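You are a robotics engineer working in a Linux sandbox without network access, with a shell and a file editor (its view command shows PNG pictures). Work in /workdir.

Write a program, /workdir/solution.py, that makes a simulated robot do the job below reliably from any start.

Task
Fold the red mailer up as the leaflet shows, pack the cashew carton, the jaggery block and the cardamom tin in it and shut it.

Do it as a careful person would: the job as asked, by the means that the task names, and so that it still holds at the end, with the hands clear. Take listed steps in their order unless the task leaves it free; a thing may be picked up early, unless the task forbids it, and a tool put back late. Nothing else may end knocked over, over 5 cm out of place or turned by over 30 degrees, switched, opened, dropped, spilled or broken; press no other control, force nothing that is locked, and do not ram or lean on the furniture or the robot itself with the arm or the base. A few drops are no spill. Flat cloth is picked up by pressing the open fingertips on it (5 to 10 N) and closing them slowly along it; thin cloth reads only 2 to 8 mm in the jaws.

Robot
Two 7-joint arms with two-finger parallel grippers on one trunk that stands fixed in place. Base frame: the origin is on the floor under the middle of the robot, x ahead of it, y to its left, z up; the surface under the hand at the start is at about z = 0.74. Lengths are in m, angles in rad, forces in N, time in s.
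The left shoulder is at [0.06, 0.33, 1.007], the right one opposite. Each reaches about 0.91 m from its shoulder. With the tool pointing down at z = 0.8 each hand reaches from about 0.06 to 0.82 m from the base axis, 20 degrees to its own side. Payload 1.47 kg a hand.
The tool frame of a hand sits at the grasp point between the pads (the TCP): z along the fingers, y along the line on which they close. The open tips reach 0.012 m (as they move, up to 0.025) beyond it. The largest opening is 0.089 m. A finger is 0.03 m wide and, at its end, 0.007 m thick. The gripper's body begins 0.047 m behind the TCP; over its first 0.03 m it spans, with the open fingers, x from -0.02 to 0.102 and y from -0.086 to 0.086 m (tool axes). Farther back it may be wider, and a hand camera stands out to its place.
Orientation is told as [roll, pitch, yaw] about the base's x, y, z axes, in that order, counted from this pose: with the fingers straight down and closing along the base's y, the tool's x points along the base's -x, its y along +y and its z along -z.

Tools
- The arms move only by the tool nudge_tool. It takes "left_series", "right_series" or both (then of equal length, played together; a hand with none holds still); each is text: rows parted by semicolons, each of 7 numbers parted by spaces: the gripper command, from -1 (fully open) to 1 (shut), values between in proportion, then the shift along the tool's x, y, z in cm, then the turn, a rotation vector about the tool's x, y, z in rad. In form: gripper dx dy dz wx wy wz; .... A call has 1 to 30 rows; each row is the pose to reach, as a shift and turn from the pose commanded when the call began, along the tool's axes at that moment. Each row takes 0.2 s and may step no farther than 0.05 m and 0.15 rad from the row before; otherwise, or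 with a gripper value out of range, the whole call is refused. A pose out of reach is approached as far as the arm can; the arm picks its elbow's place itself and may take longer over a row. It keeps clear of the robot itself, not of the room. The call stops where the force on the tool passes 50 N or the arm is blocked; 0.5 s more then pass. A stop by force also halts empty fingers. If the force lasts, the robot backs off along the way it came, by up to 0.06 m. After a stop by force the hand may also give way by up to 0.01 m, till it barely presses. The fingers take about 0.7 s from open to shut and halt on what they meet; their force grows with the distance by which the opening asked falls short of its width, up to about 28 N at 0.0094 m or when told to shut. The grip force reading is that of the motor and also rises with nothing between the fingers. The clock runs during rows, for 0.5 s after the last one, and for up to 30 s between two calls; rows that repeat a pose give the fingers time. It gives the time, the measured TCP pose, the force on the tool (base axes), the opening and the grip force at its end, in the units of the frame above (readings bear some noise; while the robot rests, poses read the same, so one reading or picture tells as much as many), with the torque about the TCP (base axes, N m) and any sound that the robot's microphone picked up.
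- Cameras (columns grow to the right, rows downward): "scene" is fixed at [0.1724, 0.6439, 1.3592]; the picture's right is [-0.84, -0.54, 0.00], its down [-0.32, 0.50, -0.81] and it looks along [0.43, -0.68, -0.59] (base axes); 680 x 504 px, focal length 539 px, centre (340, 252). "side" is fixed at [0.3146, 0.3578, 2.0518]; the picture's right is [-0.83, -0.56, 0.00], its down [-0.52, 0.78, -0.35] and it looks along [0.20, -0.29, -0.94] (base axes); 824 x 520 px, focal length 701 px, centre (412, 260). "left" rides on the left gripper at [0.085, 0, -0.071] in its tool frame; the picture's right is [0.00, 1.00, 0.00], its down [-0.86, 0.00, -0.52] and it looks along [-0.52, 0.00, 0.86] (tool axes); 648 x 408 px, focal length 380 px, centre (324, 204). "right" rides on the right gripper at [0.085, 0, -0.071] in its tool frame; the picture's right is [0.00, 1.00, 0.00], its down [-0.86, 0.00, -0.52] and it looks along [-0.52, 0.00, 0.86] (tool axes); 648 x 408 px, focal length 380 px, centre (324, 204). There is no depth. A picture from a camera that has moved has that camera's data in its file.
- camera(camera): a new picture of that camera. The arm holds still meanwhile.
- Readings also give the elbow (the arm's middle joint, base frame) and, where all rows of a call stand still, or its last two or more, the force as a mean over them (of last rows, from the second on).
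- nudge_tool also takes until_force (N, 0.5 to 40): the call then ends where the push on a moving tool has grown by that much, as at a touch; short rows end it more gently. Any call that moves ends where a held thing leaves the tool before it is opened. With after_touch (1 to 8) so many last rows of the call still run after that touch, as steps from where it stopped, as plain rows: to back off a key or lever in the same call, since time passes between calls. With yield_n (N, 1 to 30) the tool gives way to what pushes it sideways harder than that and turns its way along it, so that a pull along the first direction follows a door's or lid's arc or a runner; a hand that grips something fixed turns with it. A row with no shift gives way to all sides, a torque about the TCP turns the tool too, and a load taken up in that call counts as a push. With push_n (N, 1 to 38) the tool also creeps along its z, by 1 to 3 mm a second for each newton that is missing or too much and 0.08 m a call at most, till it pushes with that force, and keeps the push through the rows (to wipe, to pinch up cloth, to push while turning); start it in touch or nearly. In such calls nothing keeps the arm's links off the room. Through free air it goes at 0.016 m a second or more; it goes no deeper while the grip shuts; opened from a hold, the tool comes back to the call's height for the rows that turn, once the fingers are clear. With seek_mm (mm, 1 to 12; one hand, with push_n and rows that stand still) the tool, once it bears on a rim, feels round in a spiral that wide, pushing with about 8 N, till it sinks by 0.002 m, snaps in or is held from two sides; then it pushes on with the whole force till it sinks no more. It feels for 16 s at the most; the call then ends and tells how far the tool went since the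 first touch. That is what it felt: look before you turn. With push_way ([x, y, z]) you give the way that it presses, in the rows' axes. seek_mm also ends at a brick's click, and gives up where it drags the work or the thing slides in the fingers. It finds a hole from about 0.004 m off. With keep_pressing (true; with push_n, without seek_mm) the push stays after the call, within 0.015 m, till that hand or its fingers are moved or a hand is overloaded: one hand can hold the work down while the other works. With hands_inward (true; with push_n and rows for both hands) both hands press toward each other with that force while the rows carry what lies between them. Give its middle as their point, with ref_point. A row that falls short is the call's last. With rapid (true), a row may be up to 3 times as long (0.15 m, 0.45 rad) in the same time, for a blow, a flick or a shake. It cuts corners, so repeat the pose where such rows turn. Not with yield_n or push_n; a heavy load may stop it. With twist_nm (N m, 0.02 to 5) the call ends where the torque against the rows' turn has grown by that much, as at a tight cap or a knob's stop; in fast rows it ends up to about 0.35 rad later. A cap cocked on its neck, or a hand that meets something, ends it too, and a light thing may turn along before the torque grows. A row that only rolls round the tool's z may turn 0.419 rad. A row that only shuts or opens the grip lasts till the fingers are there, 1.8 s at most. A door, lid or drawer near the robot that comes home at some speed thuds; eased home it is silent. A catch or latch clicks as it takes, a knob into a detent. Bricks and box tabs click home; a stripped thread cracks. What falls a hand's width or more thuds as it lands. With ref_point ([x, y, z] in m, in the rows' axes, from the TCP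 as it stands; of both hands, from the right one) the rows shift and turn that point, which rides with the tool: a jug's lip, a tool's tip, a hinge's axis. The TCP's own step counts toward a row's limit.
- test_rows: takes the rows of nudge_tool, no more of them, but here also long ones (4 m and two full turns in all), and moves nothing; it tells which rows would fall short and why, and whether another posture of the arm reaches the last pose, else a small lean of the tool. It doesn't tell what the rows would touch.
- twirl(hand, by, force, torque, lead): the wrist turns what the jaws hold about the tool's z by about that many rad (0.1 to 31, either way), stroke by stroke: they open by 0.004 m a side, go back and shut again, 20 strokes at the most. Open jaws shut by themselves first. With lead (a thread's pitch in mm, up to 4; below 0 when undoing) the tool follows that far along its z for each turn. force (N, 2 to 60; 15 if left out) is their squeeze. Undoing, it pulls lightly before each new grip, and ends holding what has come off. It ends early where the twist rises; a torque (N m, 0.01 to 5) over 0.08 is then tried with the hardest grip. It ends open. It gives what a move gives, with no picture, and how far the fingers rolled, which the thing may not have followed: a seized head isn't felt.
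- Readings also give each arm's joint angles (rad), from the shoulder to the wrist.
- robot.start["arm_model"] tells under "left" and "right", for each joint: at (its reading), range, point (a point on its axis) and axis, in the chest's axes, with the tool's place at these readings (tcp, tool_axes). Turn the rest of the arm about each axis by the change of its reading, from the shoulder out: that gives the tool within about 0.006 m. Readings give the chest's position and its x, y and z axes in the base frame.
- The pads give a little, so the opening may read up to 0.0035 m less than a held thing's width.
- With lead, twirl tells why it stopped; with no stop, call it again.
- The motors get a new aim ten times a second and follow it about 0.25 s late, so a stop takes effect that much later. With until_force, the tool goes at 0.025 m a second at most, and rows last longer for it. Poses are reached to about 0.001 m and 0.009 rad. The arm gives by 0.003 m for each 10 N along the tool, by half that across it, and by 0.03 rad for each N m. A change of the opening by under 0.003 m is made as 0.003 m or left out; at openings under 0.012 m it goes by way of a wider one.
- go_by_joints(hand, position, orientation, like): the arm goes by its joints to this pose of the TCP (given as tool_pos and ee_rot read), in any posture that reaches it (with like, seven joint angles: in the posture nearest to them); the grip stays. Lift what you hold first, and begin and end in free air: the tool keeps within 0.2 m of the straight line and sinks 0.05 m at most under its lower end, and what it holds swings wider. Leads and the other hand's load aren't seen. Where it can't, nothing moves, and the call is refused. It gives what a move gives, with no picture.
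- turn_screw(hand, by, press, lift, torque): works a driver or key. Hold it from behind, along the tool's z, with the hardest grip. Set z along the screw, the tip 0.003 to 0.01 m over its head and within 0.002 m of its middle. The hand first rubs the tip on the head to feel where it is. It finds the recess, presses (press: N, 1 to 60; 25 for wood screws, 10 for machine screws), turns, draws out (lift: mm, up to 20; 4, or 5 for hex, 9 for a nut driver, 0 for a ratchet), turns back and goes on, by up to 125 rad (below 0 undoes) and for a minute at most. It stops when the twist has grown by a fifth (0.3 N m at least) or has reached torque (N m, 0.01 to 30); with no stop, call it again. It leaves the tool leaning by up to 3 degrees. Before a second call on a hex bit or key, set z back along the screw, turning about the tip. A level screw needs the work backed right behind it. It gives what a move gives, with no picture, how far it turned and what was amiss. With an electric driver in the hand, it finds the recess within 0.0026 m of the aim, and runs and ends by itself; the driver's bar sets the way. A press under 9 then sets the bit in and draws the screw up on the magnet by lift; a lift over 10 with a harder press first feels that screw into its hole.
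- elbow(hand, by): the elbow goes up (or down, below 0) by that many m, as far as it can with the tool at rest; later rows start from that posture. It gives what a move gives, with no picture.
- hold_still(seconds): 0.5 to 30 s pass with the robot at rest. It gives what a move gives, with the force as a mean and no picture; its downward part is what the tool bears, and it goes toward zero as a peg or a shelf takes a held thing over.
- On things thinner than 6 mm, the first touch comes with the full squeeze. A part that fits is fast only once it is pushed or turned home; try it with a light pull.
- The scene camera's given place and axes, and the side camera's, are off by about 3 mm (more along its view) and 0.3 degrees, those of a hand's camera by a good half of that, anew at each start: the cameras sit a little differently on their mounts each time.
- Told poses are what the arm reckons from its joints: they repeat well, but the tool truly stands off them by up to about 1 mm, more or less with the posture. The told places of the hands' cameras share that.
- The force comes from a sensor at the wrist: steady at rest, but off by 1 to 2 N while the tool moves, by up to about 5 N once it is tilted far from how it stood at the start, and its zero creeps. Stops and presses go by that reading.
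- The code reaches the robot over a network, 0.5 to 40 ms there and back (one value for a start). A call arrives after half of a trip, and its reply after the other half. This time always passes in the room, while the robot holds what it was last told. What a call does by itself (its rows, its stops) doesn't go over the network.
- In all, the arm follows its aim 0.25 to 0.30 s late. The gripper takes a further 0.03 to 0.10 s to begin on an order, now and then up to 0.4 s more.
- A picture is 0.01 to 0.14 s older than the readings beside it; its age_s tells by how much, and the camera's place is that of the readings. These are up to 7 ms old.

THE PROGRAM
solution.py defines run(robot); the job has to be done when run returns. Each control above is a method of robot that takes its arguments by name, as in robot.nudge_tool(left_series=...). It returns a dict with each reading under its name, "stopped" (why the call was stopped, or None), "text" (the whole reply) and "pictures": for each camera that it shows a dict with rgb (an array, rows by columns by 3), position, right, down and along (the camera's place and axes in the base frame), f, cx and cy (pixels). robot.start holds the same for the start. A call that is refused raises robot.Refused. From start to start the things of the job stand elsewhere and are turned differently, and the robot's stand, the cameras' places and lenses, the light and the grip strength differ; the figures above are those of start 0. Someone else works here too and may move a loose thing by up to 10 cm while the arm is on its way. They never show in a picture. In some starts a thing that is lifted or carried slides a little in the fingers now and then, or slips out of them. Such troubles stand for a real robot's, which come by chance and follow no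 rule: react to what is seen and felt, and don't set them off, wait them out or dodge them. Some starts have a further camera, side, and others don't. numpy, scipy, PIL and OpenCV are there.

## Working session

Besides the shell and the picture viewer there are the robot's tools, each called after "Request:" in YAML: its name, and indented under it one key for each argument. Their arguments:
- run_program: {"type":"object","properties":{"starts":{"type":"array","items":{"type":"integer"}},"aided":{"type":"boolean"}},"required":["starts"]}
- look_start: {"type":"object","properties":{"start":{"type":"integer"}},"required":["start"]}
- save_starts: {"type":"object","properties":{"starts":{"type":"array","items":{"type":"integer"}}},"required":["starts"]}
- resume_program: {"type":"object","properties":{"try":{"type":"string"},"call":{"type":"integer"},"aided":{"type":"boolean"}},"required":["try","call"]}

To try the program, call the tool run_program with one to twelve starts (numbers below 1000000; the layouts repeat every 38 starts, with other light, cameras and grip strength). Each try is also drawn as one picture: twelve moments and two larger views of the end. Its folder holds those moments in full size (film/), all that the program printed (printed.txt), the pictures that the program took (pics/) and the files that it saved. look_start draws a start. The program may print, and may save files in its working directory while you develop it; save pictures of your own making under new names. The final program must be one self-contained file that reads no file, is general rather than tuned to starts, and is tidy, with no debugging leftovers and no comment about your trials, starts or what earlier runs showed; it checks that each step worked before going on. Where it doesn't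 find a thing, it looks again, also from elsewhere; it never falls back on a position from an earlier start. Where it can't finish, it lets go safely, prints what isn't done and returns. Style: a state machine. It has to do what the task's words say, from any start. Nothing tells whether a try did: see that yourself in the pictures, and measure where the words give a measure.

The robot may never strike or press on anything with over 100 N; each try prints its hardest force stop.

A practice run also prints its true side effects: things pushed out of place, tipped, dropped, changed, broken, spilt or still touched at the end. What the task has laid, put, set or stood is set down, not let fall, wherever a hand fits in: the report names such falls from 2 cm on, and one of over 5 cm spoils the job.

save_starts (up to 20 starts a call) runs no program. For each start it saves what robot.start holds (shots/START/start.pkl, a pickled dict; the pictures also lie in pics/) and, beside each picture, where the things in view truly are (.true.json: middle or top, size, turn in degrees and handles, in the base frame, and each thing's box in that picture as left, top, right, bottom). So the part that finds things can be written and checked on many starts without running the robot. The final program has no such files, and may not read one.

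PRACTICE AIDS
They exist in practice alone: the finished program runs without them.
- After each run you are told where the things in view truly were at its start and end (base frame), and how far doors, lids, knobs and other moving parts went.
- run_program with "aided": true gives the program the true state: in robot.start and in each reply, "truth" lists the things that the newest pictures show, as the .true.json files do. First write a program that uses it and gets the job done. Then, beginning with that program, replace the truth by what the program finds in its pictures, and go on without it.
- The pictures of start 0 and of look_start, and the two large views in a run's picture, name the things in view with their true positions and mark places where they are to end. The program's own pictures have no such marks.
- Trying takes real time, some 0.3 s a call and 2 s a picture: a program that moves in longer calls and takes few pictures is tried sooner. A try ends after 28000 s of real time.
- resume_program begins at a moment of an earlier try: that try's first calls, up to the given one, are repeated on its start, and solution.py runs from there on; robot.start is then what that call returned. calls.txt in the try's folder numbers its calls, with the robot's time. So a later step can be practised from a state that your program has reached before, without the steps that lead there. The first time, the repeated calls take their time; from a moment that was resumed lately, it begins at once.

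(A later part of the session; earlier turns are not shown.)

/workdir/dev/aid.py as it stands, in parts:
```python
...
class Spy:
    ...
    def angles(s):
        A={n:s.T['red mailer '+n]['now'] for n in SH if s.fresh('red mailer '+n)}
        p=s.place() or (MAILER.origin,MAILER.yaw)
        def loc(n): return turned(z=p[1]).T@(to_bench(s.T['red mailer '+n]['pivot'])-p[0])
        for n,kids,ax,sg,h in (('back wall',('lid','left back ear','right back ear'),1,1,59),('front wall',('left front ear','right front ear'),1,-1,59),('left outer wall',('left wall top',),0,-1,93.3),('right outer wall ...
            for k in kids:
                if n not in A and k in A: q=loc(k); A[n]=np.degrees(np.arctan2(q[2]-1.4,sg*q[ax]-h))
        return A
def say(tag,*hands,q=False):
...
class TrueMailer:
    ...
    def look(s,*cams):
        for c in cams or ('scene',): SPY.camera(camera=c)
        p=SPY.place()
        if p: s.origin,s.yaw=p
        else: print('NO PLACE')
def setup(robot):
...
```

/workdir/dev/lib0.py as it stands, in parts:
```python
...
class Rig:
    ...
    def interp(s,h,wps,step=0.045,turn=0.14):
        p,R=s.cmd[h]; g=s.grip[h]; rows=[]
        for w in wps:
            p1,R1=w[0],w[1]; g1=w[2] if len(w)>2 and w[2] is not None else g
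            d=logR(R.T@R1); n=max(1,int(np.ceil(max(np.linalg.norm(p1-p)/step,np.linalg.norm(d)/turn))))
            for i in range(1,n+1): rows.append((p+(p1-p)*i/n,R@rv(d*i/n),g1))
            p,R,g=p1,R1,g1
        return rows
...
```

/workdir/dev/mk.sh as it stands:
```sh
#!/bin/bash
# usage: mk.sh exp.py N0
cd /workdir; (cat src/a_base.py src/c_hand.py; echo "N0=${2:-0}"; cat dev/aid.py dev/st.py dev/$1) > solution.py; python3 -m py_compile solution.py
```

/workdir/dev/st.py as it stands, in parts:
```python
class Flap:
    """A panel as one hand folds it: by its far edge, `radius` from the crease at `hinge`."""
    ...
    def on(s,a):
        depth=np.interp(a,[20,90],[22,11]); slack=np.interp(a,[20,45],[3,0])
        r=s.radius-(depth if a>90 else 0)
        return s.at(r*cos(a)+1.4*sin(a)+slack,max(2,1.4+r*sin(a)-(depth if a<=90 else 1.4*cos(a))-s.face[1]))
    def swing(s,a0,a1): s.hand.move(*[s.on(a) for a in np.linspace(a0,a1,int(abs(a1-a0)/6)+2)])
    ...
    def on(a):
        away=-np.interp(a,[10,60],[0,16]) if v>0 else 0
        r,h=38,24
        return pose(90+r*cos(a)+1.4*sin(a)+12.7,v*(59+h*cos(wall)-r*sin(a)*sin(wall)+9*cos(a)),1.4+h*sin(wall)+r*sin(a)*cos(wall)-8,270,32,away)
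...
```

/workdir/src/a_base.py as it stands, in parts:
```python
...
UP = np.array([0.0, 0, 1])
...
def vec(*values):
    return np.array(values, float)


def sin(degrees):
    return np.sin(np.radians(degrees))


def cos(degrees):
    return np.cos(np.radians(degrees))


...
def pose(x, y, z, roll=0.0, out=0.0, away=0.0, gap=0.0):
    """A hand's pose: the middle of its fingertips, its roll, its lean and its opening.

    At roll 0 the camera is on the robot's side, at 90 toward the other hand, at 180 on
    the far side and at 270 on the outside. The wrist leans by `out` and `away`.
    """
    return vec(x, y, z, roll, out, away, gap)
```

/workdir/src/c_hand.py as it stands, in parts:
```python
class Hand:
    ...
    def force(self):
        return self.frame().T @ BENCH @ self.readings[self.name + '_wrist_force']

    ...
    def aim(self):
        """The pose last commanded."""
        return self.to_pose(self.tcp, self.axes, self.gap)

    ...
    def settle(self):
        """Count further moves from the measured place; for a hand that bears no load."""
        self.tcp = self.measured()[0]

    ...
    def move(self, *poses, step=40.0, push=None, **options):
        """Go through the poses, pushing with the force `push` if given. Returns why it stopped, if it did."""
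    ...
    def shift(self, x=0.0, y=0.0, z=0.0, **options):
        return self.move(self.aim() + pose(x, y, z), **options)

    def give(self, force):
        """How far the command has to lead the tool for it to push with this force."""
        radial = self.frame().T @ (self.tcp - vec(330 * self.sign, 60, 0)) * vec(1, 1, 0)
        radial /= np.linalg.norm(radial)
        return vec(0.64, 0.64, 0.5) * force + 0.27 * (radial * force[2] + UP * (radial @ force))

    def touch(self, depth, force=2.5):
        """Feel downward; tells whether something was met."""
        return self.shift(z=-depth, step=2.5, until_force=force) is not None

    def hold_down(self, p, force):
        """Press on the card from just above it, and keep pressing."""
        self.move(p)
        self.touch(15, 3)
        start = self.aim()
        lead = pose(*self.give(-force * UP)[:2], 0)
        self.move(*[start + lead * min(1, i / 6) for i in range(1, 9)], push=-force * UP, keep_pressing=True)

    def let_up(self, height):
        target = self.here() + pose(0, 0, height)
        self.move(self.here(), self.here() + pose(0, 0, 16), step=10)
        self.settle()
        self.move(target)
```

Request:
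resume_program:
  try: "020_start36"
  call: 79
  aided: true

```text
start 36: the program ran to its end; ended at 252 s after 45 calls; force stops 0; side effects: none; picture: runs/022_start36/film.png
truly, at the start (base frame, m): red mailer middle [0.502, 0.13, 0.741], turned -91.0 degrees; cashew carton middle [0.606, -0.249, 0.758], turned 29.0 degrees; red mailer inside top [0.506, 0.13, 0.743], turned -91.0 degrees; jaggery block middle [0.657, -0.329, 0.758], turned 36.0 degrees; cardamom tin middle [0.556, -0.168, 0.758], turned 32.0 degrees; red mailer front wall middle [0.409, 0.132, 0.741], turned to 0.0 degrees (shut 90.0, open 0.0); red mailer right front ear middle [0.409, 0.015, 0.741], turned to -0.0 degrees (shut 90.0, open 0.0); red mailer left front ear middle [0.412, 0.248, 0.741], turned to -0.0 degrees (shut 90.0, open 0.0); red mailer right inner wall middle [0.499, -0.071, 0.741], turned to 0.0 degrees (shut 90.0, open 0.0); red mailer right outer wall middle [0.5, 0.003, 0.741], turned to -0.0 degrees (shut 90.0, open 0.0); red mailer left outer wall middle [0.503, 0.258, 0.741], turned to -0.0 degrees (shut 90.0, open 0.0); goods board middle [0.606, -0.249, 0.744], turned 32.0 degrees; red mailer right wall top middle [0.5, -0.034, 0.741], turned to 0.0 degrees (shut 90.0, open 0.0); red mailer left wall top middle [0.504, 0.295, 0.741], turned to 0.0 degrees (shut 90.0, open 0.0); red mailer back wall middle [0.595, 0.129, 0.741], turned to -0.0 degrees (shut 90.0, open 0.0); red mailer left inner wall middle [0.504, 0.332, 0.741], turned to 0.0 degrees (shut 90.0, open 0.0)
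truly, at the end (base frame, m): red mailer middle [0.502, 0.13, 0.741], turned -90.0 degrees; cashew carton middle [0.606, -0.249, 0.758], turned 29.0 degrees; red mailer inside top [0.506, 0.13, 0.743], turned -90.0 degrees; jaggery block middle [0.657, -0.329, 0.758], turned 36.0 degrees; cardamom tin middle [0.556, -0.168, 0.758], turned 32.0 degrees; red mailer lid middle [0.602, 0.131, 0.86], turned to 0.8 degrees (shut 90.0, open 0.0); red mailer left front ear middle [0.452, 0.226, 0.782], turned to 76.1 degrees (shut 90.0, open 0.0); red mailer left back ear middle [0.547, 0.227, 0.781], turned to 76.3 degrees (shut 90.0, open 0.0); red mailer right front ear middle [0.453, 0.034, 0.782], turned to 76.6 degrees (shut 90.0, open 0.0); red mailer back wall middle [0.572, 0.131, 0.774], turned to 70.4 degrees (shut 90.0, open 0.0); red mailer right inner wall middle [0.503, -0.071, 0.742], turned to 0.1 degrees (shut 90.0, open 0.0); red mailer front wall middle [0.429, 0.13, 0.772], turned to 65.5 degrees (shut 90.0, open 0.0); red mailer right wall top middle [0.503, -0.034, 0.742], turned to 0.0 degrees (shut 90.0, open 0.0); red mailer left lid wing middle [0.601, 0.238, 0.86], turned to 1.4 degrees (shut 90.0, open 0.0); red mailer right outer wall middle [0.502, 0.003, 0.742], turned to 0.0 degrees (shut 90.0, open 0.0); red mailer right back ear middle [0.548, 0.034, 0.781], turned to 75.5 degrees (shut 90.0, open 0.0)
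truly, parts that move: red mailer front wall turns from 90 (shut) to 0 (open) degrees: 0 at the start, 0 to 74 on the way, 65.5 at the end; red mailer right front ear turns from 90 (shut) to 0 (open) degrees: -0 at the start, -1.1 to 149.1 on the way, 76.6 at the end; red mailer left front ear turns from 90 (shut) to 0 (open) degrees: -0 at the start, -1.1 to 149.6 on the way, 76.1 at the end; red mailer right inner wall turns from 90 (shut) to 0 (open) degrees: 0 at the start, 0 to 0.1 on the way, 0.1 at the end; red mailer right outer wall turns from 90 (shut) to 0 (open) degrees: -0 at the start, -0 to -0 on the way, 0 at the end; red mailer left outer wall turns from 90 (shut) to 0 (open) degrees: -0 at the start, -0 to -0 on the way, 0 at the end; red mailer right wall top turns from 90 (shut) to 0 (open) degrees: 0 at the start, 0 to 0 on the way, 0 at the end; red mailer left wall top turns from 90 (shut) to 0 (open) degrees: 0 at the start, 0 to 0 on the way, 0 at the end
[88] hold r[25.6 0.6 9.] F[-0. -0.2 19.4] w28.3 q[1. 0.7 -0.3 1.8 0.9 0.6 -1.5] m[0 0]-0 F=69 B=76
[91] 45 l[130.5 44.7 23.3] F[0.9 1.3 0.] m[0 0]+0 B=83 lbe=43
[92] 100 l[98.2 25.7 25.3] F[1.7 0.1 0.4] m[0 0]+0 lbe=99
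[93] 158 l[68.3 41.7 20.3] F[0.8 -0.8 1.4] q[2.1 -0.8 -2.1 2.4 -0.5 0.1 1.8] m[0 0]+0 B=71 lbe=150
[94] out m[0 0]+0 lbe=76
[96] 45 l[131.1 -43.7 23.] F[0.7 -1.1 0.3] m[0 0]+0 F=74 lfe=47
[97] 100 l[97.5 -26.2 24.6] F[1.5 0. 1.3] m[0 0]+0 lfe=99
[98] 158 l[68. -42.4 20.4] F[0.9 0.4 0.8] q[1.9 -0.8 -1.9 2.5 -0.5 0.5 1.9] m[0 0]+0 F=66 lfe=150
[99] out m[0 0]+0 lfe=76
[108] hold l[24.4 -0.5 8.3] F[-0.7 -0.3 17.] w30.8 q[2.3 -0.7 -2.1 2.3 -0.5 0.4 2.1] m[0 0]+0
[111] 45 r[132. 44.8 22.] F[1. 2.1 0.] m[0 0]+0 B=80 rbe=43
[112] 100 r[98.3 25.6 24.1] F[1.8 0.6 0.5] m[0 0]+0 rbe=98
[113] 158 r[68.5 41. 19.] F[0.9 0.4 0.6] q[1.1 0.6 -0.5 2. 1.6 0.5 0.9] m[0 0]+0 B=72 rbe=148
[114] out m[0 0]+0 rbe=76
[116] 45 r[131.7 -44.6 20.9] F[1.1 -1.1 -0.3] m[0 0]+0 F=73 rfe=44
[117] 100 r[98.5 -25.9 23.8] F[1.6 0.3 0.1] m[0 0]+0 rfe=98
[118] 158 r[69.2 -41.1 19.5] F[0.9 1.5 1.2] q[1.2 0.5 -0.6 2.1 1.4 0.7 1.1] m[0 0]+0 F=66 rfe=149
[119] out m[0 0]+0 rfe=77
[124] end m[0 0]+0
```

```bash
cd /workdir && cat > dev/e8.py <<'E'
def run(robot):
    M,L,R=setup(robot)
    f=Flap(L,(-30,-59),(0,-1),68,(11.5,8),(270,0,0))
    L.move(pose(190,150,130,270),pose(190,-110,130,270),pose(-30,-120,100,270),f.on(52)); M.look()
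    def F(): return SPY.angles()['front wall']
    def cyc(a,t=0):
        f.swing(55,a); o=f'{a} {t}s F={F():.1f} {np.round(L.force(),1)}'
        while t>0: L.readings.update(SPY.hold_still(seconds=min(t,30))); o+=f' F={F():.1f} {np.round(L.force(),1)}'; t-=30
        f.swing(a,55); print(o,f'-> {F():.1f}')
    for a,t in ((136,0),(136,5),(136,10),(136,20),(136,60)): cyc(a,t)
    SPY.hold_still(seconds=20); print(F())
    for a,t in ((145,0),(150,0),(150,5)): cyc(a,t)
    say('end')
E
dev/mk.sh e8.py 79
```

```text
(no output)
```

Request:
resume_program:
  try: "020_start36"
  call: 79
  aided: true

```text
start 36: the program ran to its end; ended at 369 s after 25 calls; force stops 0; side effects: parcel right side is still touched; parcel right roll is still touched; picture: runs/023_start36/film.png
truly, at the start (base frame, m): red mailer middle [0.502, 0.13, 0.741], turned -91.0 degrees; cashew carton middle [0.606, -0.249, 0.758], turned 29.0 degrees; red mailer inside top [0.506, 0.13, 0.743], turned -91.0 degrees; jaggery block middle [0.657, -0.329, 0.758], turned 36.0 degrees; cardamom tin middle [0.556, -0.168, 0.758], turned 32.0 degrees; red mailer front wall middle [0.409, 0.132, 0.741], turned to 0.0 degrees (shut 90.0, open 0.0); red mailer right front ear middle [0.409, 0.015, 0.741], turned to -0.0 degrees (shut 90.0, open 0.0); red mailer left front ear middle [0.412, 0.248, 0.741], turned to -0.0 degrees (shut 90.0, open 0.0); red mailer right inner wall middle [0.499, -0.071, 0.741], turned to 0.0 degrees (shut 90.0, open 0.0); red mailer right outer wall middle [0.5, 0.003, 0.741], turned to -0.0 degrees (shut 90.0, open 0.0); red mailer left outer wall middle [0.503, 0.258, 0.741], turned to -0.0 degrees (shut 90.0, open 0.0); goods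 board middle [0.606, -0.249, 0.744], turned 32.0 degrees; red mailer right wall top middle [0.5, -0.034, 0.741], turned to 0.0 degrees (shut 90.0, open 0.0); red mailer left wall top middle [0.504, 0.295, 0.741], turned to 0.0 degrees (shut 90.0, open 0.0); red mailer back wall middle [0.595, 0.129, 0.741], turned to -0.0 degrees (shut 90.0, open 0.0); red mailer left inner wall middle [0.504, 0.332, 0.741], turned to 0.0 degrees (shut 90.0, open 0.0)
truly, at the end (base frame, m): red mailer middle [0.508, 0.129, 0.742], turned -92.0 degrees; cashew carton middle [0.606, -0.249, 0.758], turned 29.0 degrees; red mailer inside top [0.512, 0.129, 0.743], turned -92.0 degrees; jaggery block middle [0.657, -0.329, 0.758], turned 36.0 degrees; cardamom tin middle [0.556, -0.168, 0.758], turned 32.0 degrees; red mailer right wall top middle [0.503, -0.035, 0.741], turned to -0.0 degrees (shut 90.0, open 0.0); red mailer right inner wall middle [0.502, -0.072, 0.742], turned to 0.1 degrees (shut 90.0, open 0.0); red mailer right outer wall middle [0.504, 0.002, 0.741], turned to -0.0 degrees (shut 90.0, open 0.0); red mailer front wall middle [0.447, 0.131, 0.775], turned to 86.0 degrees (shut 90.0, open 0.0); red mailer right front ear middle [0.44, 0.015, 0.774], turned to -7.0 degrees (shut 90.0, open 0.0); red mailer right back ear middle [0.572, 0.011, 0.773], turned to -1.1 degrees (shut 90.0, open 0.0); red mailer right lid wing middle [0.595, 0.019, 0.863], turned to -0.1 degrees (shut 90.0, open 0.0); red mailer left front ear middle [0.447, 0.247, 0.774], turned to -7.0 degrees (shut 90.0, open 0.0); red mailer back wall middle [0.576, 0.127, 0.775], turned to 75.3 degrees (shut 90.0, open 0.0); red mailer left outer wall middle [0.512, 0.257, 0.742], turned to 0.0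 degrees (shut 90.0, open 0.0); red mailer lid middle [0.598, 0.126, 0.863], turned to 1.0 degrees (shut 90.0, open 0.0)
truly, parts that move: red mailer front wall turns from 90 (shut) to 0 (open) degrees: 0 at the start, 0 to 145.2 on the way, 86 at the end; red mailer right front ear turns from 90 (shut) to 0 (open) degrees: -0 at the start, -19.9 to -0 on the way, -7 at the end; red mailer left front ear turns from 90 (shut) to 0 (open) degrees: -0 at the start, -19.9 to -0 on the way, -7 at the end; red mailer right inner wall turns from 90 (shut) to 0 (open) degrees: 0 at the start, 0 to 0.1 on the way, 0.1 at the end; red mailer right outer wall turns from 90 (shut) to 0 (open) degrees: -0 at the start, -0 to -0 on the way, -0 at the end; red mailer left outer wall turns from 90 (shut) to 0 (open) degrees: -0 at the start, -0 to -0 on the way, 0 at the end; red mailer right wall top turns from 90 (shut) to 0 (open) degrees: 0 at the start, 0 to 0 on the way, -0 at the end; red mailer left wall top turns from 90 (shut) to 0 (open) degrees: 0 at the start, 0 to 0 on the way, 0 at the end
136 0s F=136.2 [-0.1 -3.9  2.8] -> 72.9
136 5s F=136.3 [ 1.  -4.1  2.2] F=136.5 [ 0.7 -3.5  1.7] -> 80.1
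136 10s F=136.3 [ 0.5 -3.3  2.8] F=136.4 [ 0.4 -2.8  2.4] -> 81.0
136 20s F=136.2 [ 0.9 -3.5  2.2] F=136.4 [ 0.7 -2.7  1.8] -> 81.1
136 60s F=136.4 [ 0.5 -3.8  2.5] F=136.6 [ 0.2 -2.6  2. ] F=136.5 [ 0.3 -2.4  2. ] -> 81.2
81.2
145 0s F=140.6 [ 2.2 -9.7 11.1] -> 82.2
150 0s F=142.0 [  3.  -10.5  17.6] -> 83.0
150 5s F=141.7 [  1.7 -11.9  16.7] F=145.2 [ 0.5 -5.6  8.9] -> 86.0
[104] end m[1 6]-2 F=86 B=75 lfe=-7 rfe=-7
```

```bash
cd /workdir; ls runs/022_start36/pics
```

```text
118_scene.json
118_scene.png
141_scene.json
141_scene.png
156_scene.json
156_scene.png
157_side.json
157_side.png
```

```bash
cd /workdir && cat > dev/st.py <<'E'
def wait(hand,t): hand.readings.update(SPY.hold_still(seconds=t))
class Flap:
    """A panel as one hand folds it: by its far edge, `radius` from the crease at `hinge`."""
    def __init__(s,hand,hinge,way,radius,face,look):
        s.hand,s.hinge,s.way,s.radius,s.face,s.look=hand,vec(*hinge,0),vec(*way,0),radius,face,look
    def at(s,along,z): return pose(*(s.hinge+s.way*(along+s.face[0])+UP*z),*s.look)
    def on(s,a):
        depth=np.interp(a,[20,90],[22,11]); slack=np.interp(a,[20,45],[3,0])
        r=s.radius-(depth if a>90 else 0)
        return s.at(r*cos(a)+1.4*sin(a)+slack,max(2,1.4+r*sin(a)-(depth if a<=90 else 1.4*cos(a))-s.face[1]))
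    def swing(s,a0,a1): s.hand.move(*[s.on(a) for a in np.linspace(a0,a1,int(abs(a1-a0)/6)+2)])
    def arc(s,a0,a1,pace):
        start=s.hand.aim()
        return [start+pose(*s.radius*(s.way*(cos(a)-cos(a0))+UP*(sin(a)-sin(a0)))) for a in np.linspace(a0,a1,int(np.radians(abs(a1-a0))*s.radius/pace)+2)]
    def pry(s,force,a0,a1):
        hand=s.hand; push=dict(push=-force*s.way,keep_pressing=True)
        hand.move(s.at(s.radius+9,12)); hand.settle(); hand.move(s.at(s.radius+7,5))
        hand.touch(10,2)
        hand.move(hand.aim()+pose(*-s.way*4+UP*min(0.3,hand.give(-force*s.way)[2]-0.5)),step=5)
        hand.move(*[hand.aim()]*5,**push); say('edge',hand)
        hand.move(*s.arc(a0,a1,3),**push); say(f'pried {a1}',hand)
        return hand.force()@s.way>1.6
    def leave(s,a):
        s.hand.shift(*s.way*(20+s.radius*(1-cos(a)))); s.hand.settle(); say('free')
def front(M,L,R):
    L.move(pose(110,-120,200))
    R.move(pose(150,20,150,90,15),pose(60,58,50,90,28,0,60)); R.settle()
    R.hold_down(pose(60,58,15,90,28,0,60),35)
    L.move(pose(-45,-150,60)); M.look()
    f=Flap(L,(-50,-59),(0,-1),68,(15,0),(0,0,0))
    for i in range(4):
        ok=f.pry(11 if i==0 else 9.5,min(i,1)*4,50); f.leave(50)
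        if ok: break
    f=Flap(L,(55,-59),(0,-1),68,(15,0),(0,0,0))
    L.move(f.at(76,45),f.at(76,3)); f.swing(20,140); say('folded',L); wait(L,8); f.swing(140,60); say('back',L)
    L.move(pose(110,-120,130)); R.let_up(30)
def back(M,L,R):
    R.move(pose(20,10,40,90,22,0,30)); R.settle(); R.hold_down(pose(20,10,14,90,22,0,30),28)
    L.move(pose(170,100,160),pose(170,140,160,290),pose(106,250,50,290)); M.look(); say('above',L,q=True)
    f=Flap(L,(108,59),(0,1),167,(6.5,0),(290,0,0))
    for i in range(4):
        if f.pry(8.5,min(i,1)*2,42): break
        f.leave(42)
    L.move(*[p+pose(0,0,0,-12,8)*min(1,i/4) for i,p in enumerate(f.arc(40,80,10))]); say('80',L)
    L.move(*f.arc(80,20,25))
    f=Flap(L,(106,59),(0,1),169,(11.5,8),(278,8,0))
    R.let_up(20); R.move(pose(152,-5,40,90,40,0,0),pose(152,-5,25,180,45,0,0)); M.look(); R.settle(); R.hold_down(pose(150,-15,13,180,45),20)
    f.swing(20,147); say('147',L); wait(L,8); say('dwelt',L); f.swing(147,55); say('back',L)
    R.let_up(100); R.move(pose(130,0,110,90,22))
    L.move(pose(190,150,130,270))
def ear(hand,v,top,wall=80):
    def on(a):
        away=-np.interp(a,[10,60],[0,18]) if v>0 else 0
        r,h=38,24
        return pose(90+r*cos(a)+1.4*sin(a)+12.7,v*(59+h*cos(wall)-r*sin(a)*sin(wall)+9*cos(a)),1.4+h*sin(wall)+r*sin(a)*cos(wall)-8,270,32,away)
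    hand.move(on(0)+pose(45,v*25,60),on(0)+pose(10,v*22,0),*[on(a) for a in np.linspace(0,top,12)]); say(f'{top}',hand,q=True); wait(hand,4)
    hand.move(*[on(a) for a in np.linspace(top,60,4)],on(60)+pose(50,0,70)); say('out')
def hold_base(other,n):
    roll=other.aim()[3].round(-1)
    other.move(pose(25,-3,90,roll,22,0,30),pose(25,-3,25,roll,22,0,30)); other.settle(); other.hold_down(pose(25,-3,14,roll,22,0,30),n); say('hold',other,q=True)
def ears(M,hand,other,n=18):
    hold_base(other,n)
    M.look()
    ear(hand,1,158); ear(hand,-1,158)
def strip(M,hand):
    f=Flap(hand,(93.3,0),(1,0),141.7,(15,0),(270,0,0))
    hand.move(f.at(150,70))
    for i in range(4):
        if f.pry(8.5,min(i,1)*2,45): break
        f.leave(45)
    hand.move(*f.arc(44,97,10)); say('97',hand); wait(hand,4)
    hand.move(*f.arc(97,35,25)); say('back',hand); hand.shift(10,0,70)
E
cat > dev/e8.py <<'E'
def run(robot):
    M,L,R=setup(robot)
    front(M,L,R); back(M,L,R)
    ears(M,L,R); R.let_up(90)
    R.move(pose(200,0,140,90,10),pose(200,0,140,270,10))
    ears(M,R,L,28); strip(M,R); M.look('scene','side'); say('end')
E
dev/mk.sh e8.py
```

```text
(no output)
```

Request:
run_program:
  starts: [36]
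  aided: true

```text
start 36: the program ran to its end; ended at 275 s after 127 calls; force stops 0; side effects: parcel is still touched; picture: runs/024_start36/film.png
truly, at the start (base frame, m): red mailer middle [0.502, 0.13, 0.741], turned -91.0 degrees; cashew carton middle [0.606, -0.249, 0.758], turned 29.0 degrees; red mailer inside top [0.506, 0.13, 0.743], turned -91.0 degrees; jaggery block middle [0.657, -0.329, 0.758], turned 36.0 degrees; cardamom tin middle [0.556, -0.168, 0.758], turned 32.0 degrees; red mailer front wall middle [0.409, 0.132, 0.741], turned to 0.0 degrees (shut 90.0, open 0.0); red mailer right front ear middle [0.409, 0.015, 0.741], turned to -0.0 degrees (shut 90.0, open 0.0); red mailer left front ear middle [0.412, 0.248, 0.741], turned to -0.0 degrees (shut 90.0, open 0.0); red mailer right inner wall middle [0.499, -0.071, 0.741], turned to 0.0 degrees (shut 90.0, open 0.0); red mailer right outer wall middle [0.5, 0.003, 0.741], turned to -0.0 degrees (shut 90.0, open 0.0); red mailer left outer wall middle [0.503, 0.258, 0.741], turned to -0.0 degrees (shut 90.0, open 0.0); goods board middle [0.606, -0.249, 0.744], turned 32.0 degrees; red mailer right wall top middle [0.5, -0.034, 0.741], turned to 0.0 degrees (shut 90.0, open 0.0); red mailer left wall top middle [0.504, 0.295, 0.741], turned to 0.0 degrees (shut 90.0, open 0.0); red mailer back wall middle [0.595, 0.129, 0.741], turned to -0.0 degrees (shut 90.0, open 0.0); red mailer left inner wall middle [0.504, 0.332, 0.741], turned to 0.0 degrees (shut 90.0, open 0.0)
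truly, at the end (base frame, m): red mailer middle [0.491, 0.127, 0.741], turned -89.0 degrees; cashew carton middle [0.606, -0.249, 0.758], turned 29.0 degrees; red mailer inside top [0.495, 0.127, 0.743], turned -89.0 degrees; jaggery block middle [0.657, -0.329, 0.758], turned 36.0 degrees; cardamom tin middle [0.556, -0.168, 0.758], turned 32.0 degrees; red mailer left front ear middle [0.447, 0.217, 0.78], turned to 88.0 degrees (shut 90.0, open 0.0); red mailer front wall middle [0.423, 0.126, 0.774], turned to 74.5 degrees (shut 90.0, open 0.0); red mailer left back ear middle [0.535, 0.22, 0.781], turned to 84.6 degrees (shut 90.0, open 0.0); red mailer back wall middle [0.562, 0.128, 0.774], turned to 69.9 degrees (shut 90.0, open 0.0); red mailer left outer wall middle [0.489, 0.255, 0.742], turned to 0.0 degrees (shut 90.0, open 0.0); red mailer right lid wing middle [0.578, 0.021, 0.863], turned to -0.0 degrees (shut 90.0, open 0.0); red mailer right front ear middle [0.45, 0.036, 0.78], turned to 87.9 degrees (shut 90.0, open 0.0); red mailer lid middle [0.577, 0.129, 0.863], turned to 16.9 degrees (shut 90.0, open 0.0); red mailer left wall top middle [0.488, 0.292, 0.742], turned to -0.0 degrees (shut 90.0, open 0.0); red mailer right back ear middle [0.538, 0.035, 0.781], turned to 84.4 degrees (shut 90.0, open 0.0); red mailer left lid wing middle [0.574, 0.236, 0.863], turned to 1.4 degrees (shut 90.0, open 0.0)
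truly, parts that move: red mailer front wall turns from 90 (shut) to 0 (open) degrees: 0 at the start, 0 to 137.6 on the way, 74.5 at the end; red mailer right front ear turns from 90 (shut) to 0 (open) degrees: -0 at the start, -5.6 to 152.9 on the way, 87.9 at the end; red mailer left front ear turns from 90 (shut) to 0 (open) degrees: -0 at the start, -5.6 to 152.9 on the way, 88 at the end; red mailer right inner wall turns from 90 (shut) to 0 (open) degrees: 0 at the start, 0 to 0 on the way, 0 at the end; red mailer right outer wall turns from 90 (shut) to 0 (open) degrees: -0 at the start, -0 to -0 on the way, 0 at the end; red mailer left outer wall turns from 90 (shut) to 0 (open) degrees: -0 at the start, -0 to -0 on the way, 0 at the end; red mailer right wall top turns from 90 (shut) to 0 (open) degrees: 0 at the start, 0 to 0 on the way, 0 at the end; red mailer left wall top turns from 90 (shut) to 0 (open) degrees: 0 at the start, 0 to 0 on the way, -0 at the end
[12] edge l[-49.5 -141.8 0.2] F[1.1 -12.2 6.1] m[0 0]+0
[13] pried 50 l[-49.4 -118.7 52.1] F[1.1 -7. 2.8] m[0 0]+0 F=48
[14] free m[0 0]+0 F=19
[16] folded l[54.9 -32.5 40.3] F[1.5 -4.3 4.7] m[0 1]-0 F=137 lfe=-4 rfe=-4
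[18] back l[55. -109.8 44.] F[0. 0.1 -0.2] m[0 1]-0 F=81 lfe=-1 rfe=-1
[30] above l[108.8 248.9 50.5] F[0.4 -0. -0.1] q[0.3 1.1 -0.4 0.9 0.4 1.2 1.9] m[0 0]+0
[35] edge l[107.2 232.7 0.1] F[-0.2 7. 1.4] m[0 0]+0
[37] pried 42 l[106.8 186.6 107.6] F[-0.2 -0.1 -0.1] m[0 -1]+0 B=6
[38] free m[0 -1]+0
[43] edge l[108.9 238.2 0.2] F[0.1 8.2 0.6] m[0 -1]+1
[45] pried 42 l[109.2 190.6 104.1] F[0.8 3.5 0.8] m[0 -1]+1 B=36 L=11 lW=8
[46] 80 l[109.8 90.6 160.7] F[1.1 1.4 0.1] m[0 -1]+0 B=75 L=8
[56] 147 l[106.1 -60.9 82.8] F[0.6 -0.3 0.9] m[0 -6]+1 L=32 B=127
[57] dwelt l[105.8 -60.3 83.1] F[0.4 -0.1 1.1] m[0 -6]+1
[58] back l[105. 169.7 115.7] F[0.4 -0.1 0.4] m[0 -6]+1 L=18 lW=2 B=73
[66] hold r[25.5 -3. 9.1] F[0.4 -0.3 18.] w30.4 q[1. 0.6 -0.3 1.9 0.9 0.6 -1.6] m[0 -6]+1
[68] 158 l[67.3 41.1 21.9] F[0.5 -1.3 1.2] q[0.2 0.3 -0. 2.4 1.5 0.5 0.4] m[0 0]+0 B=68 lbe=146
[70] out m[0 0]+0 lbe=85
[71] 158 l[66.8 -40.2 21.9] F[1.1 0.5 1.5] q[0.1 0.2 -0. 2.5 1. 0.7 0.8] m[0 0]+0 F=75 lfe=153
[73] out m[0 0]+0 lfe=88
[81] hold l[25.7 -3.4 8.3] F[-2.4 -0.9 28.9] w31.5 q[0.2 0.3 0.1 2.3 0.8 0.5 1.2] m[0 0]+0
[83] 158 r[68.2 40.1 20.2] F[0.9 0.2 0.6] q[1.1 0.6 -0.4 2. 1.7 0.4 0.8] m[0 0]+0 B=71 rbe=147
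[85] out m[0 0]+0 rbe=84
[86] 158 r[67.6 -40. 20.3] F[0.7 1.4 0.9] q[1.1 0.5 -0.5 2.1 1.3 0.6 1.1] m[0 0]+0 rfe=153
[88] out m[0 0]+0 rfe=88
[94] edge r[235.3 -0.6 8.3] F[0.1 1. 0.1] m[0 0]+0
[96] pried 45 r[82.3 -1.3 108.5] F[0.3 0.7 0.6] m[0 0]+0
[97] free m[0 0]+0
[102] edge r[235.6 0.4 8.6] F[0.3 0.8 0.1] m[0 0]+0
[104] pried 45 r[90. -0.2 104.] F[0.5 0.6 0.1] m[0 0]+0
[105] free m[0 0]+0
[110] edge r[235.4 0.6 8.6] F[0.1 0.9 0.1] m[0 0]+0
[112] pried 45 r[90.8 0.2 103.5] F[-0.1 1. 0.] m[0 0]-0
[113] free m[0 0]-0
[118] edge r[235.4 0.1 8.3] F[0.3 0.7 0.4] m[0 0]-0
[120] pried 45 r[91. 0.1 104.6] F[0.5 0.8 0.] m[0 0]-0
[121] free m[0 0]-0
[122] 97 r[33.3 0.1 146.4] F[-0.4 1.1 0.3] m[0 0]-0
[124] back r[166.3 -0. 87.] F[0.2 0.8 0.1] m[0 0]-0
[127] end m[0 0]+0
```

```bash
cd /workdir; ls runs/024_start36/pics
```

```text
000_left.json
000_left.png
000_right.json
000_right.png
000_scene.json
000_scene.png
000_side.json
000_side.png
009_scene.json
009_scene.png
040_scene.json
040_scene.png
068_scene.json
068_scene.png
086_scene.json
086_scene.png
104_scene.json
104_scene.png
155_scene.json
155_scene.png
156_side.json
156_side.png
```

```bash
cd /workdir && ls && cat src/a_base.py && cat src/c_hand.py
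```

```text
__pycache__
dev
pics
runs
shots
solution.py
src
start0
import cv2
import numpy as np
from scipy.spatial.transform import Rotation

TABLE_Z = 740.0
BENCH = np.array([[0.0, -1, 0], [1, 0, 0], [0, 0, 1]])  # base axes -> bench axes
TOOL_DOWN = np.diag([-1.0, 1, -1])
UP = np.array([0.0, 0, 1])
FULL_GAP = 89.0


class Failed(Exception):
    """A step did not have its effect."""


def vec(*values):
    return np.array(values, float)


def sin(degrees):
    return np.sin(np.radians(degrees))


def cos(degrees):
    return np.cos(np.radians(degrees))


def turned(x=0.0, y=0.0, z=0.0):
    """The matrix of a rotation vector in degrees."""
    return cv2.Rodrigues(np.radians(vec(x, y, z)))[0]


def to_bench(point):
    return BENCH @ (np.array(point) * 1000) - TABLE_Z * UP


def overhang(gap):
    """How far the fingertips reach beyond the TCP."""
    return np.interp(gap, [0, 22, 33, 45, 56, 67, 78, 89], [24.5, 24.9, 24.4, 23.5, 21.8, 19.4, 16.3, 12.3])


def pose(x, y, z, roll=0.0, out=0.0, away=0.0, gap=0.0):
    """A hand's pose: the middle of its fingertips, its roll, its lean and its opening.

    At roll 0 the camera is on the robot's side, at 90 toward the other hand, at 180 on
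    the far side and at 270 on the outside. The wrist leans by `out` and `away`.
    """
    return vec(x, y, z, roll, out, away, gap)


class Hand:
    """One arm, moved in the mailer's frame, mirrored so that +x is always its own side."""

    def __init__(self, robot, name, mailer, readings):
        self.robot, self.name, self.mailer, self.readings = robot, name, mailer, readings
        self.sign = 1 if name == 'right' else -1
        self.tcp, self.axes = self.measured()
        self.gap = self.opening() if self.opening() > 3 else 0.0
        self.pressing = False

    def measured(self):
        axes = Rotation.from_euler('xyz', self.readings[self.name + '_ee_rot']).as_matrix()
        return to_bench(self.readings[self.name + '_tool_pos']), BENCH @ axes @ TOOL_DOWN

    def opening(self):
        return 1000 * self.readings[self.name + '_gripper_width']

    def frame(self):
        return turned(z=self.mailer.yaw) @ np.diag([self.sign, 1, 1])

    def force(self):
        return self.frame().T @ BENCH @ self.readings[self.name + '_wrist_force']

    def to_tool(self, p):
        axes = turned(-p[5], p[4]) @ turned(z=-90 - p[3]) @ np.diag([1, -self.sign, -1])
        axes = self.frame() @ axes
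        return self.mailer.origin + self.frame() @ p[:3] - axes[:, 2] * overhang(p[6]), axes

    def to_pose(self, tcp, axes, gap):
        tip = self.frame().T @ (tcp + axes[:, 2] * overhang(gap) - self.mailer.origin)
        camera, _, down = (self.frame().T @ axes).T
        lean = np.arctan2(np.hypot(*down[:2]), -down[2])
        out, away = np.degrees(-down[:2] / np.sinc(lean / np.pi))
        camera = turned(away, -out) @ camera
        roll = (-45 - np.degrees(np.arctan2(camera[1], camera[0]))) % 360 - 45
        return pose(*tip, roll, out, away, gap)

    def aim(self):
        """The pose last commanded."""
        return self.to_pose(self.tcp, self.axes, self.gap)

    def here(self):
        """The pose last measured."""
        return self.to_pose(*self.measured(), self.gap)

    def settle(self):
        """Count further moves from the measured place; for a hand that bears no load."""
        self.tcp = self.measured()[0]

    def rows(self, poses, step):
        rows, last = [], self.aim()
        for p in poses:
            change = p - last
            shift, lean = np.linalg.norm(change[:3]), np.hypot(*change[4:6])
            count = int(max(shift / step, (abs(change[3]) + lean) / 8.2, abs(change[6]) / 30) * 0.999) + 1
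            rows += [last + change * (i + 1) / count for i in range(count)]
            last = p
        return rows

    def series(self, rows):
        lines = []
        for row in rows:
            tcp, axes = self.to_tool(row)
            turn = Rotation.from_matrix(self.axes.T @ axes).as_rotvec()
            grip = np.clip(1 - 2 * row[6] / FULL_GAP, -1, 1)
            lines.append(' '.join(f'{v:.4f}' for v in (grip, *self.axes.T @ (tcp - self.tcp) / 10, *turn)))
        return '; '.join(lines)

    def move(self, *poses, step=40.0, push=None, **options):
        """Go through the poses, pushing with the force `push` if given. Returns why it stopped, if it did."""
        rows = self.rows(poses, step)
        while rows:
            count = min(30, len(rows))
            while abs(rows[count - 1][3] - rows[0][3]) > 140:
                count -= 1
            if push is not None:
                way = self.axes.T @ self.frame() @ push
                options.update(push_n=float(np.linalg.norm(way)), push_way=(way / np.linalg.norm(way)).tolist())
            reply = self.robot.nudge_tool(**{self.name + '_series': self.series(rows[:count])}, **options)
            self.readings.update(reply)
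            self.pressing = options.get('keep_pressing', False)
            if reply['stopped']:
                self.tcp, self.axes = self.measured()
                done = int(np.argmin([np.linalg.norm((row - self.here())[:6]) for row in rows[:count]]))
                self.gap = rows[done][6]
                if 'left the tool' not in reply['stopped'] or self.loaded:
                    return reply['stopped']
                rows = self.rows(rows[done:], step)
                continue
            (self.tcp, self.axes), self.gap = self.to_tool(rows[count - 1]), rows[count - 1][6]
            rows = rows[count:]
        if push is not None:
            self.tcp = self.measured()[0] - self.frame() @ self.give(self.force())
        return None

    loaded = False

    def shift(self, x=0.0, y=0.0, z=0.0, **options):
        return self.move(self.aim() + pose(x, y, z), **options)

    def give(self, force):
        """How far the command has to lead the tool for it to push with this force."""
        radial = self.frame().T @ (self.tcp - vec(330 * self.sign, 60, 0)) * vec(1, 1, 0)
        radial /= np.linalg.norm(radial)
        return vec(0.64, 0.64, 0.5) * force + 0.27 * (radial * force[2] + UP * (radial @ force))

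    def touch(self, depth, force=2.5):
        """Feel downward; tells whether something was met."""
        return self.shift(z=-depth, step=2.5, until_force=force) is not None

    def hold_down(self, p, force):
        """Press on the card from just above it, and keep pressing."""
        self.move(p)
        self.touch(15, 3)
        start = self.aim()
        lead = pose(*self.give(-force * UP)[:2], 0)
        self.move(*[start + lead * min(1, i / 6) for i in range(1, 9)], push=-force * UP, keep_pressing=True)

    def let_up(self, height):
        target = self.here() + pose(0, 0, height)
        self.move(self.here(), self.here() + pose(0, 0, 16), step=10)
        self.settle()
        self.move(target)
```

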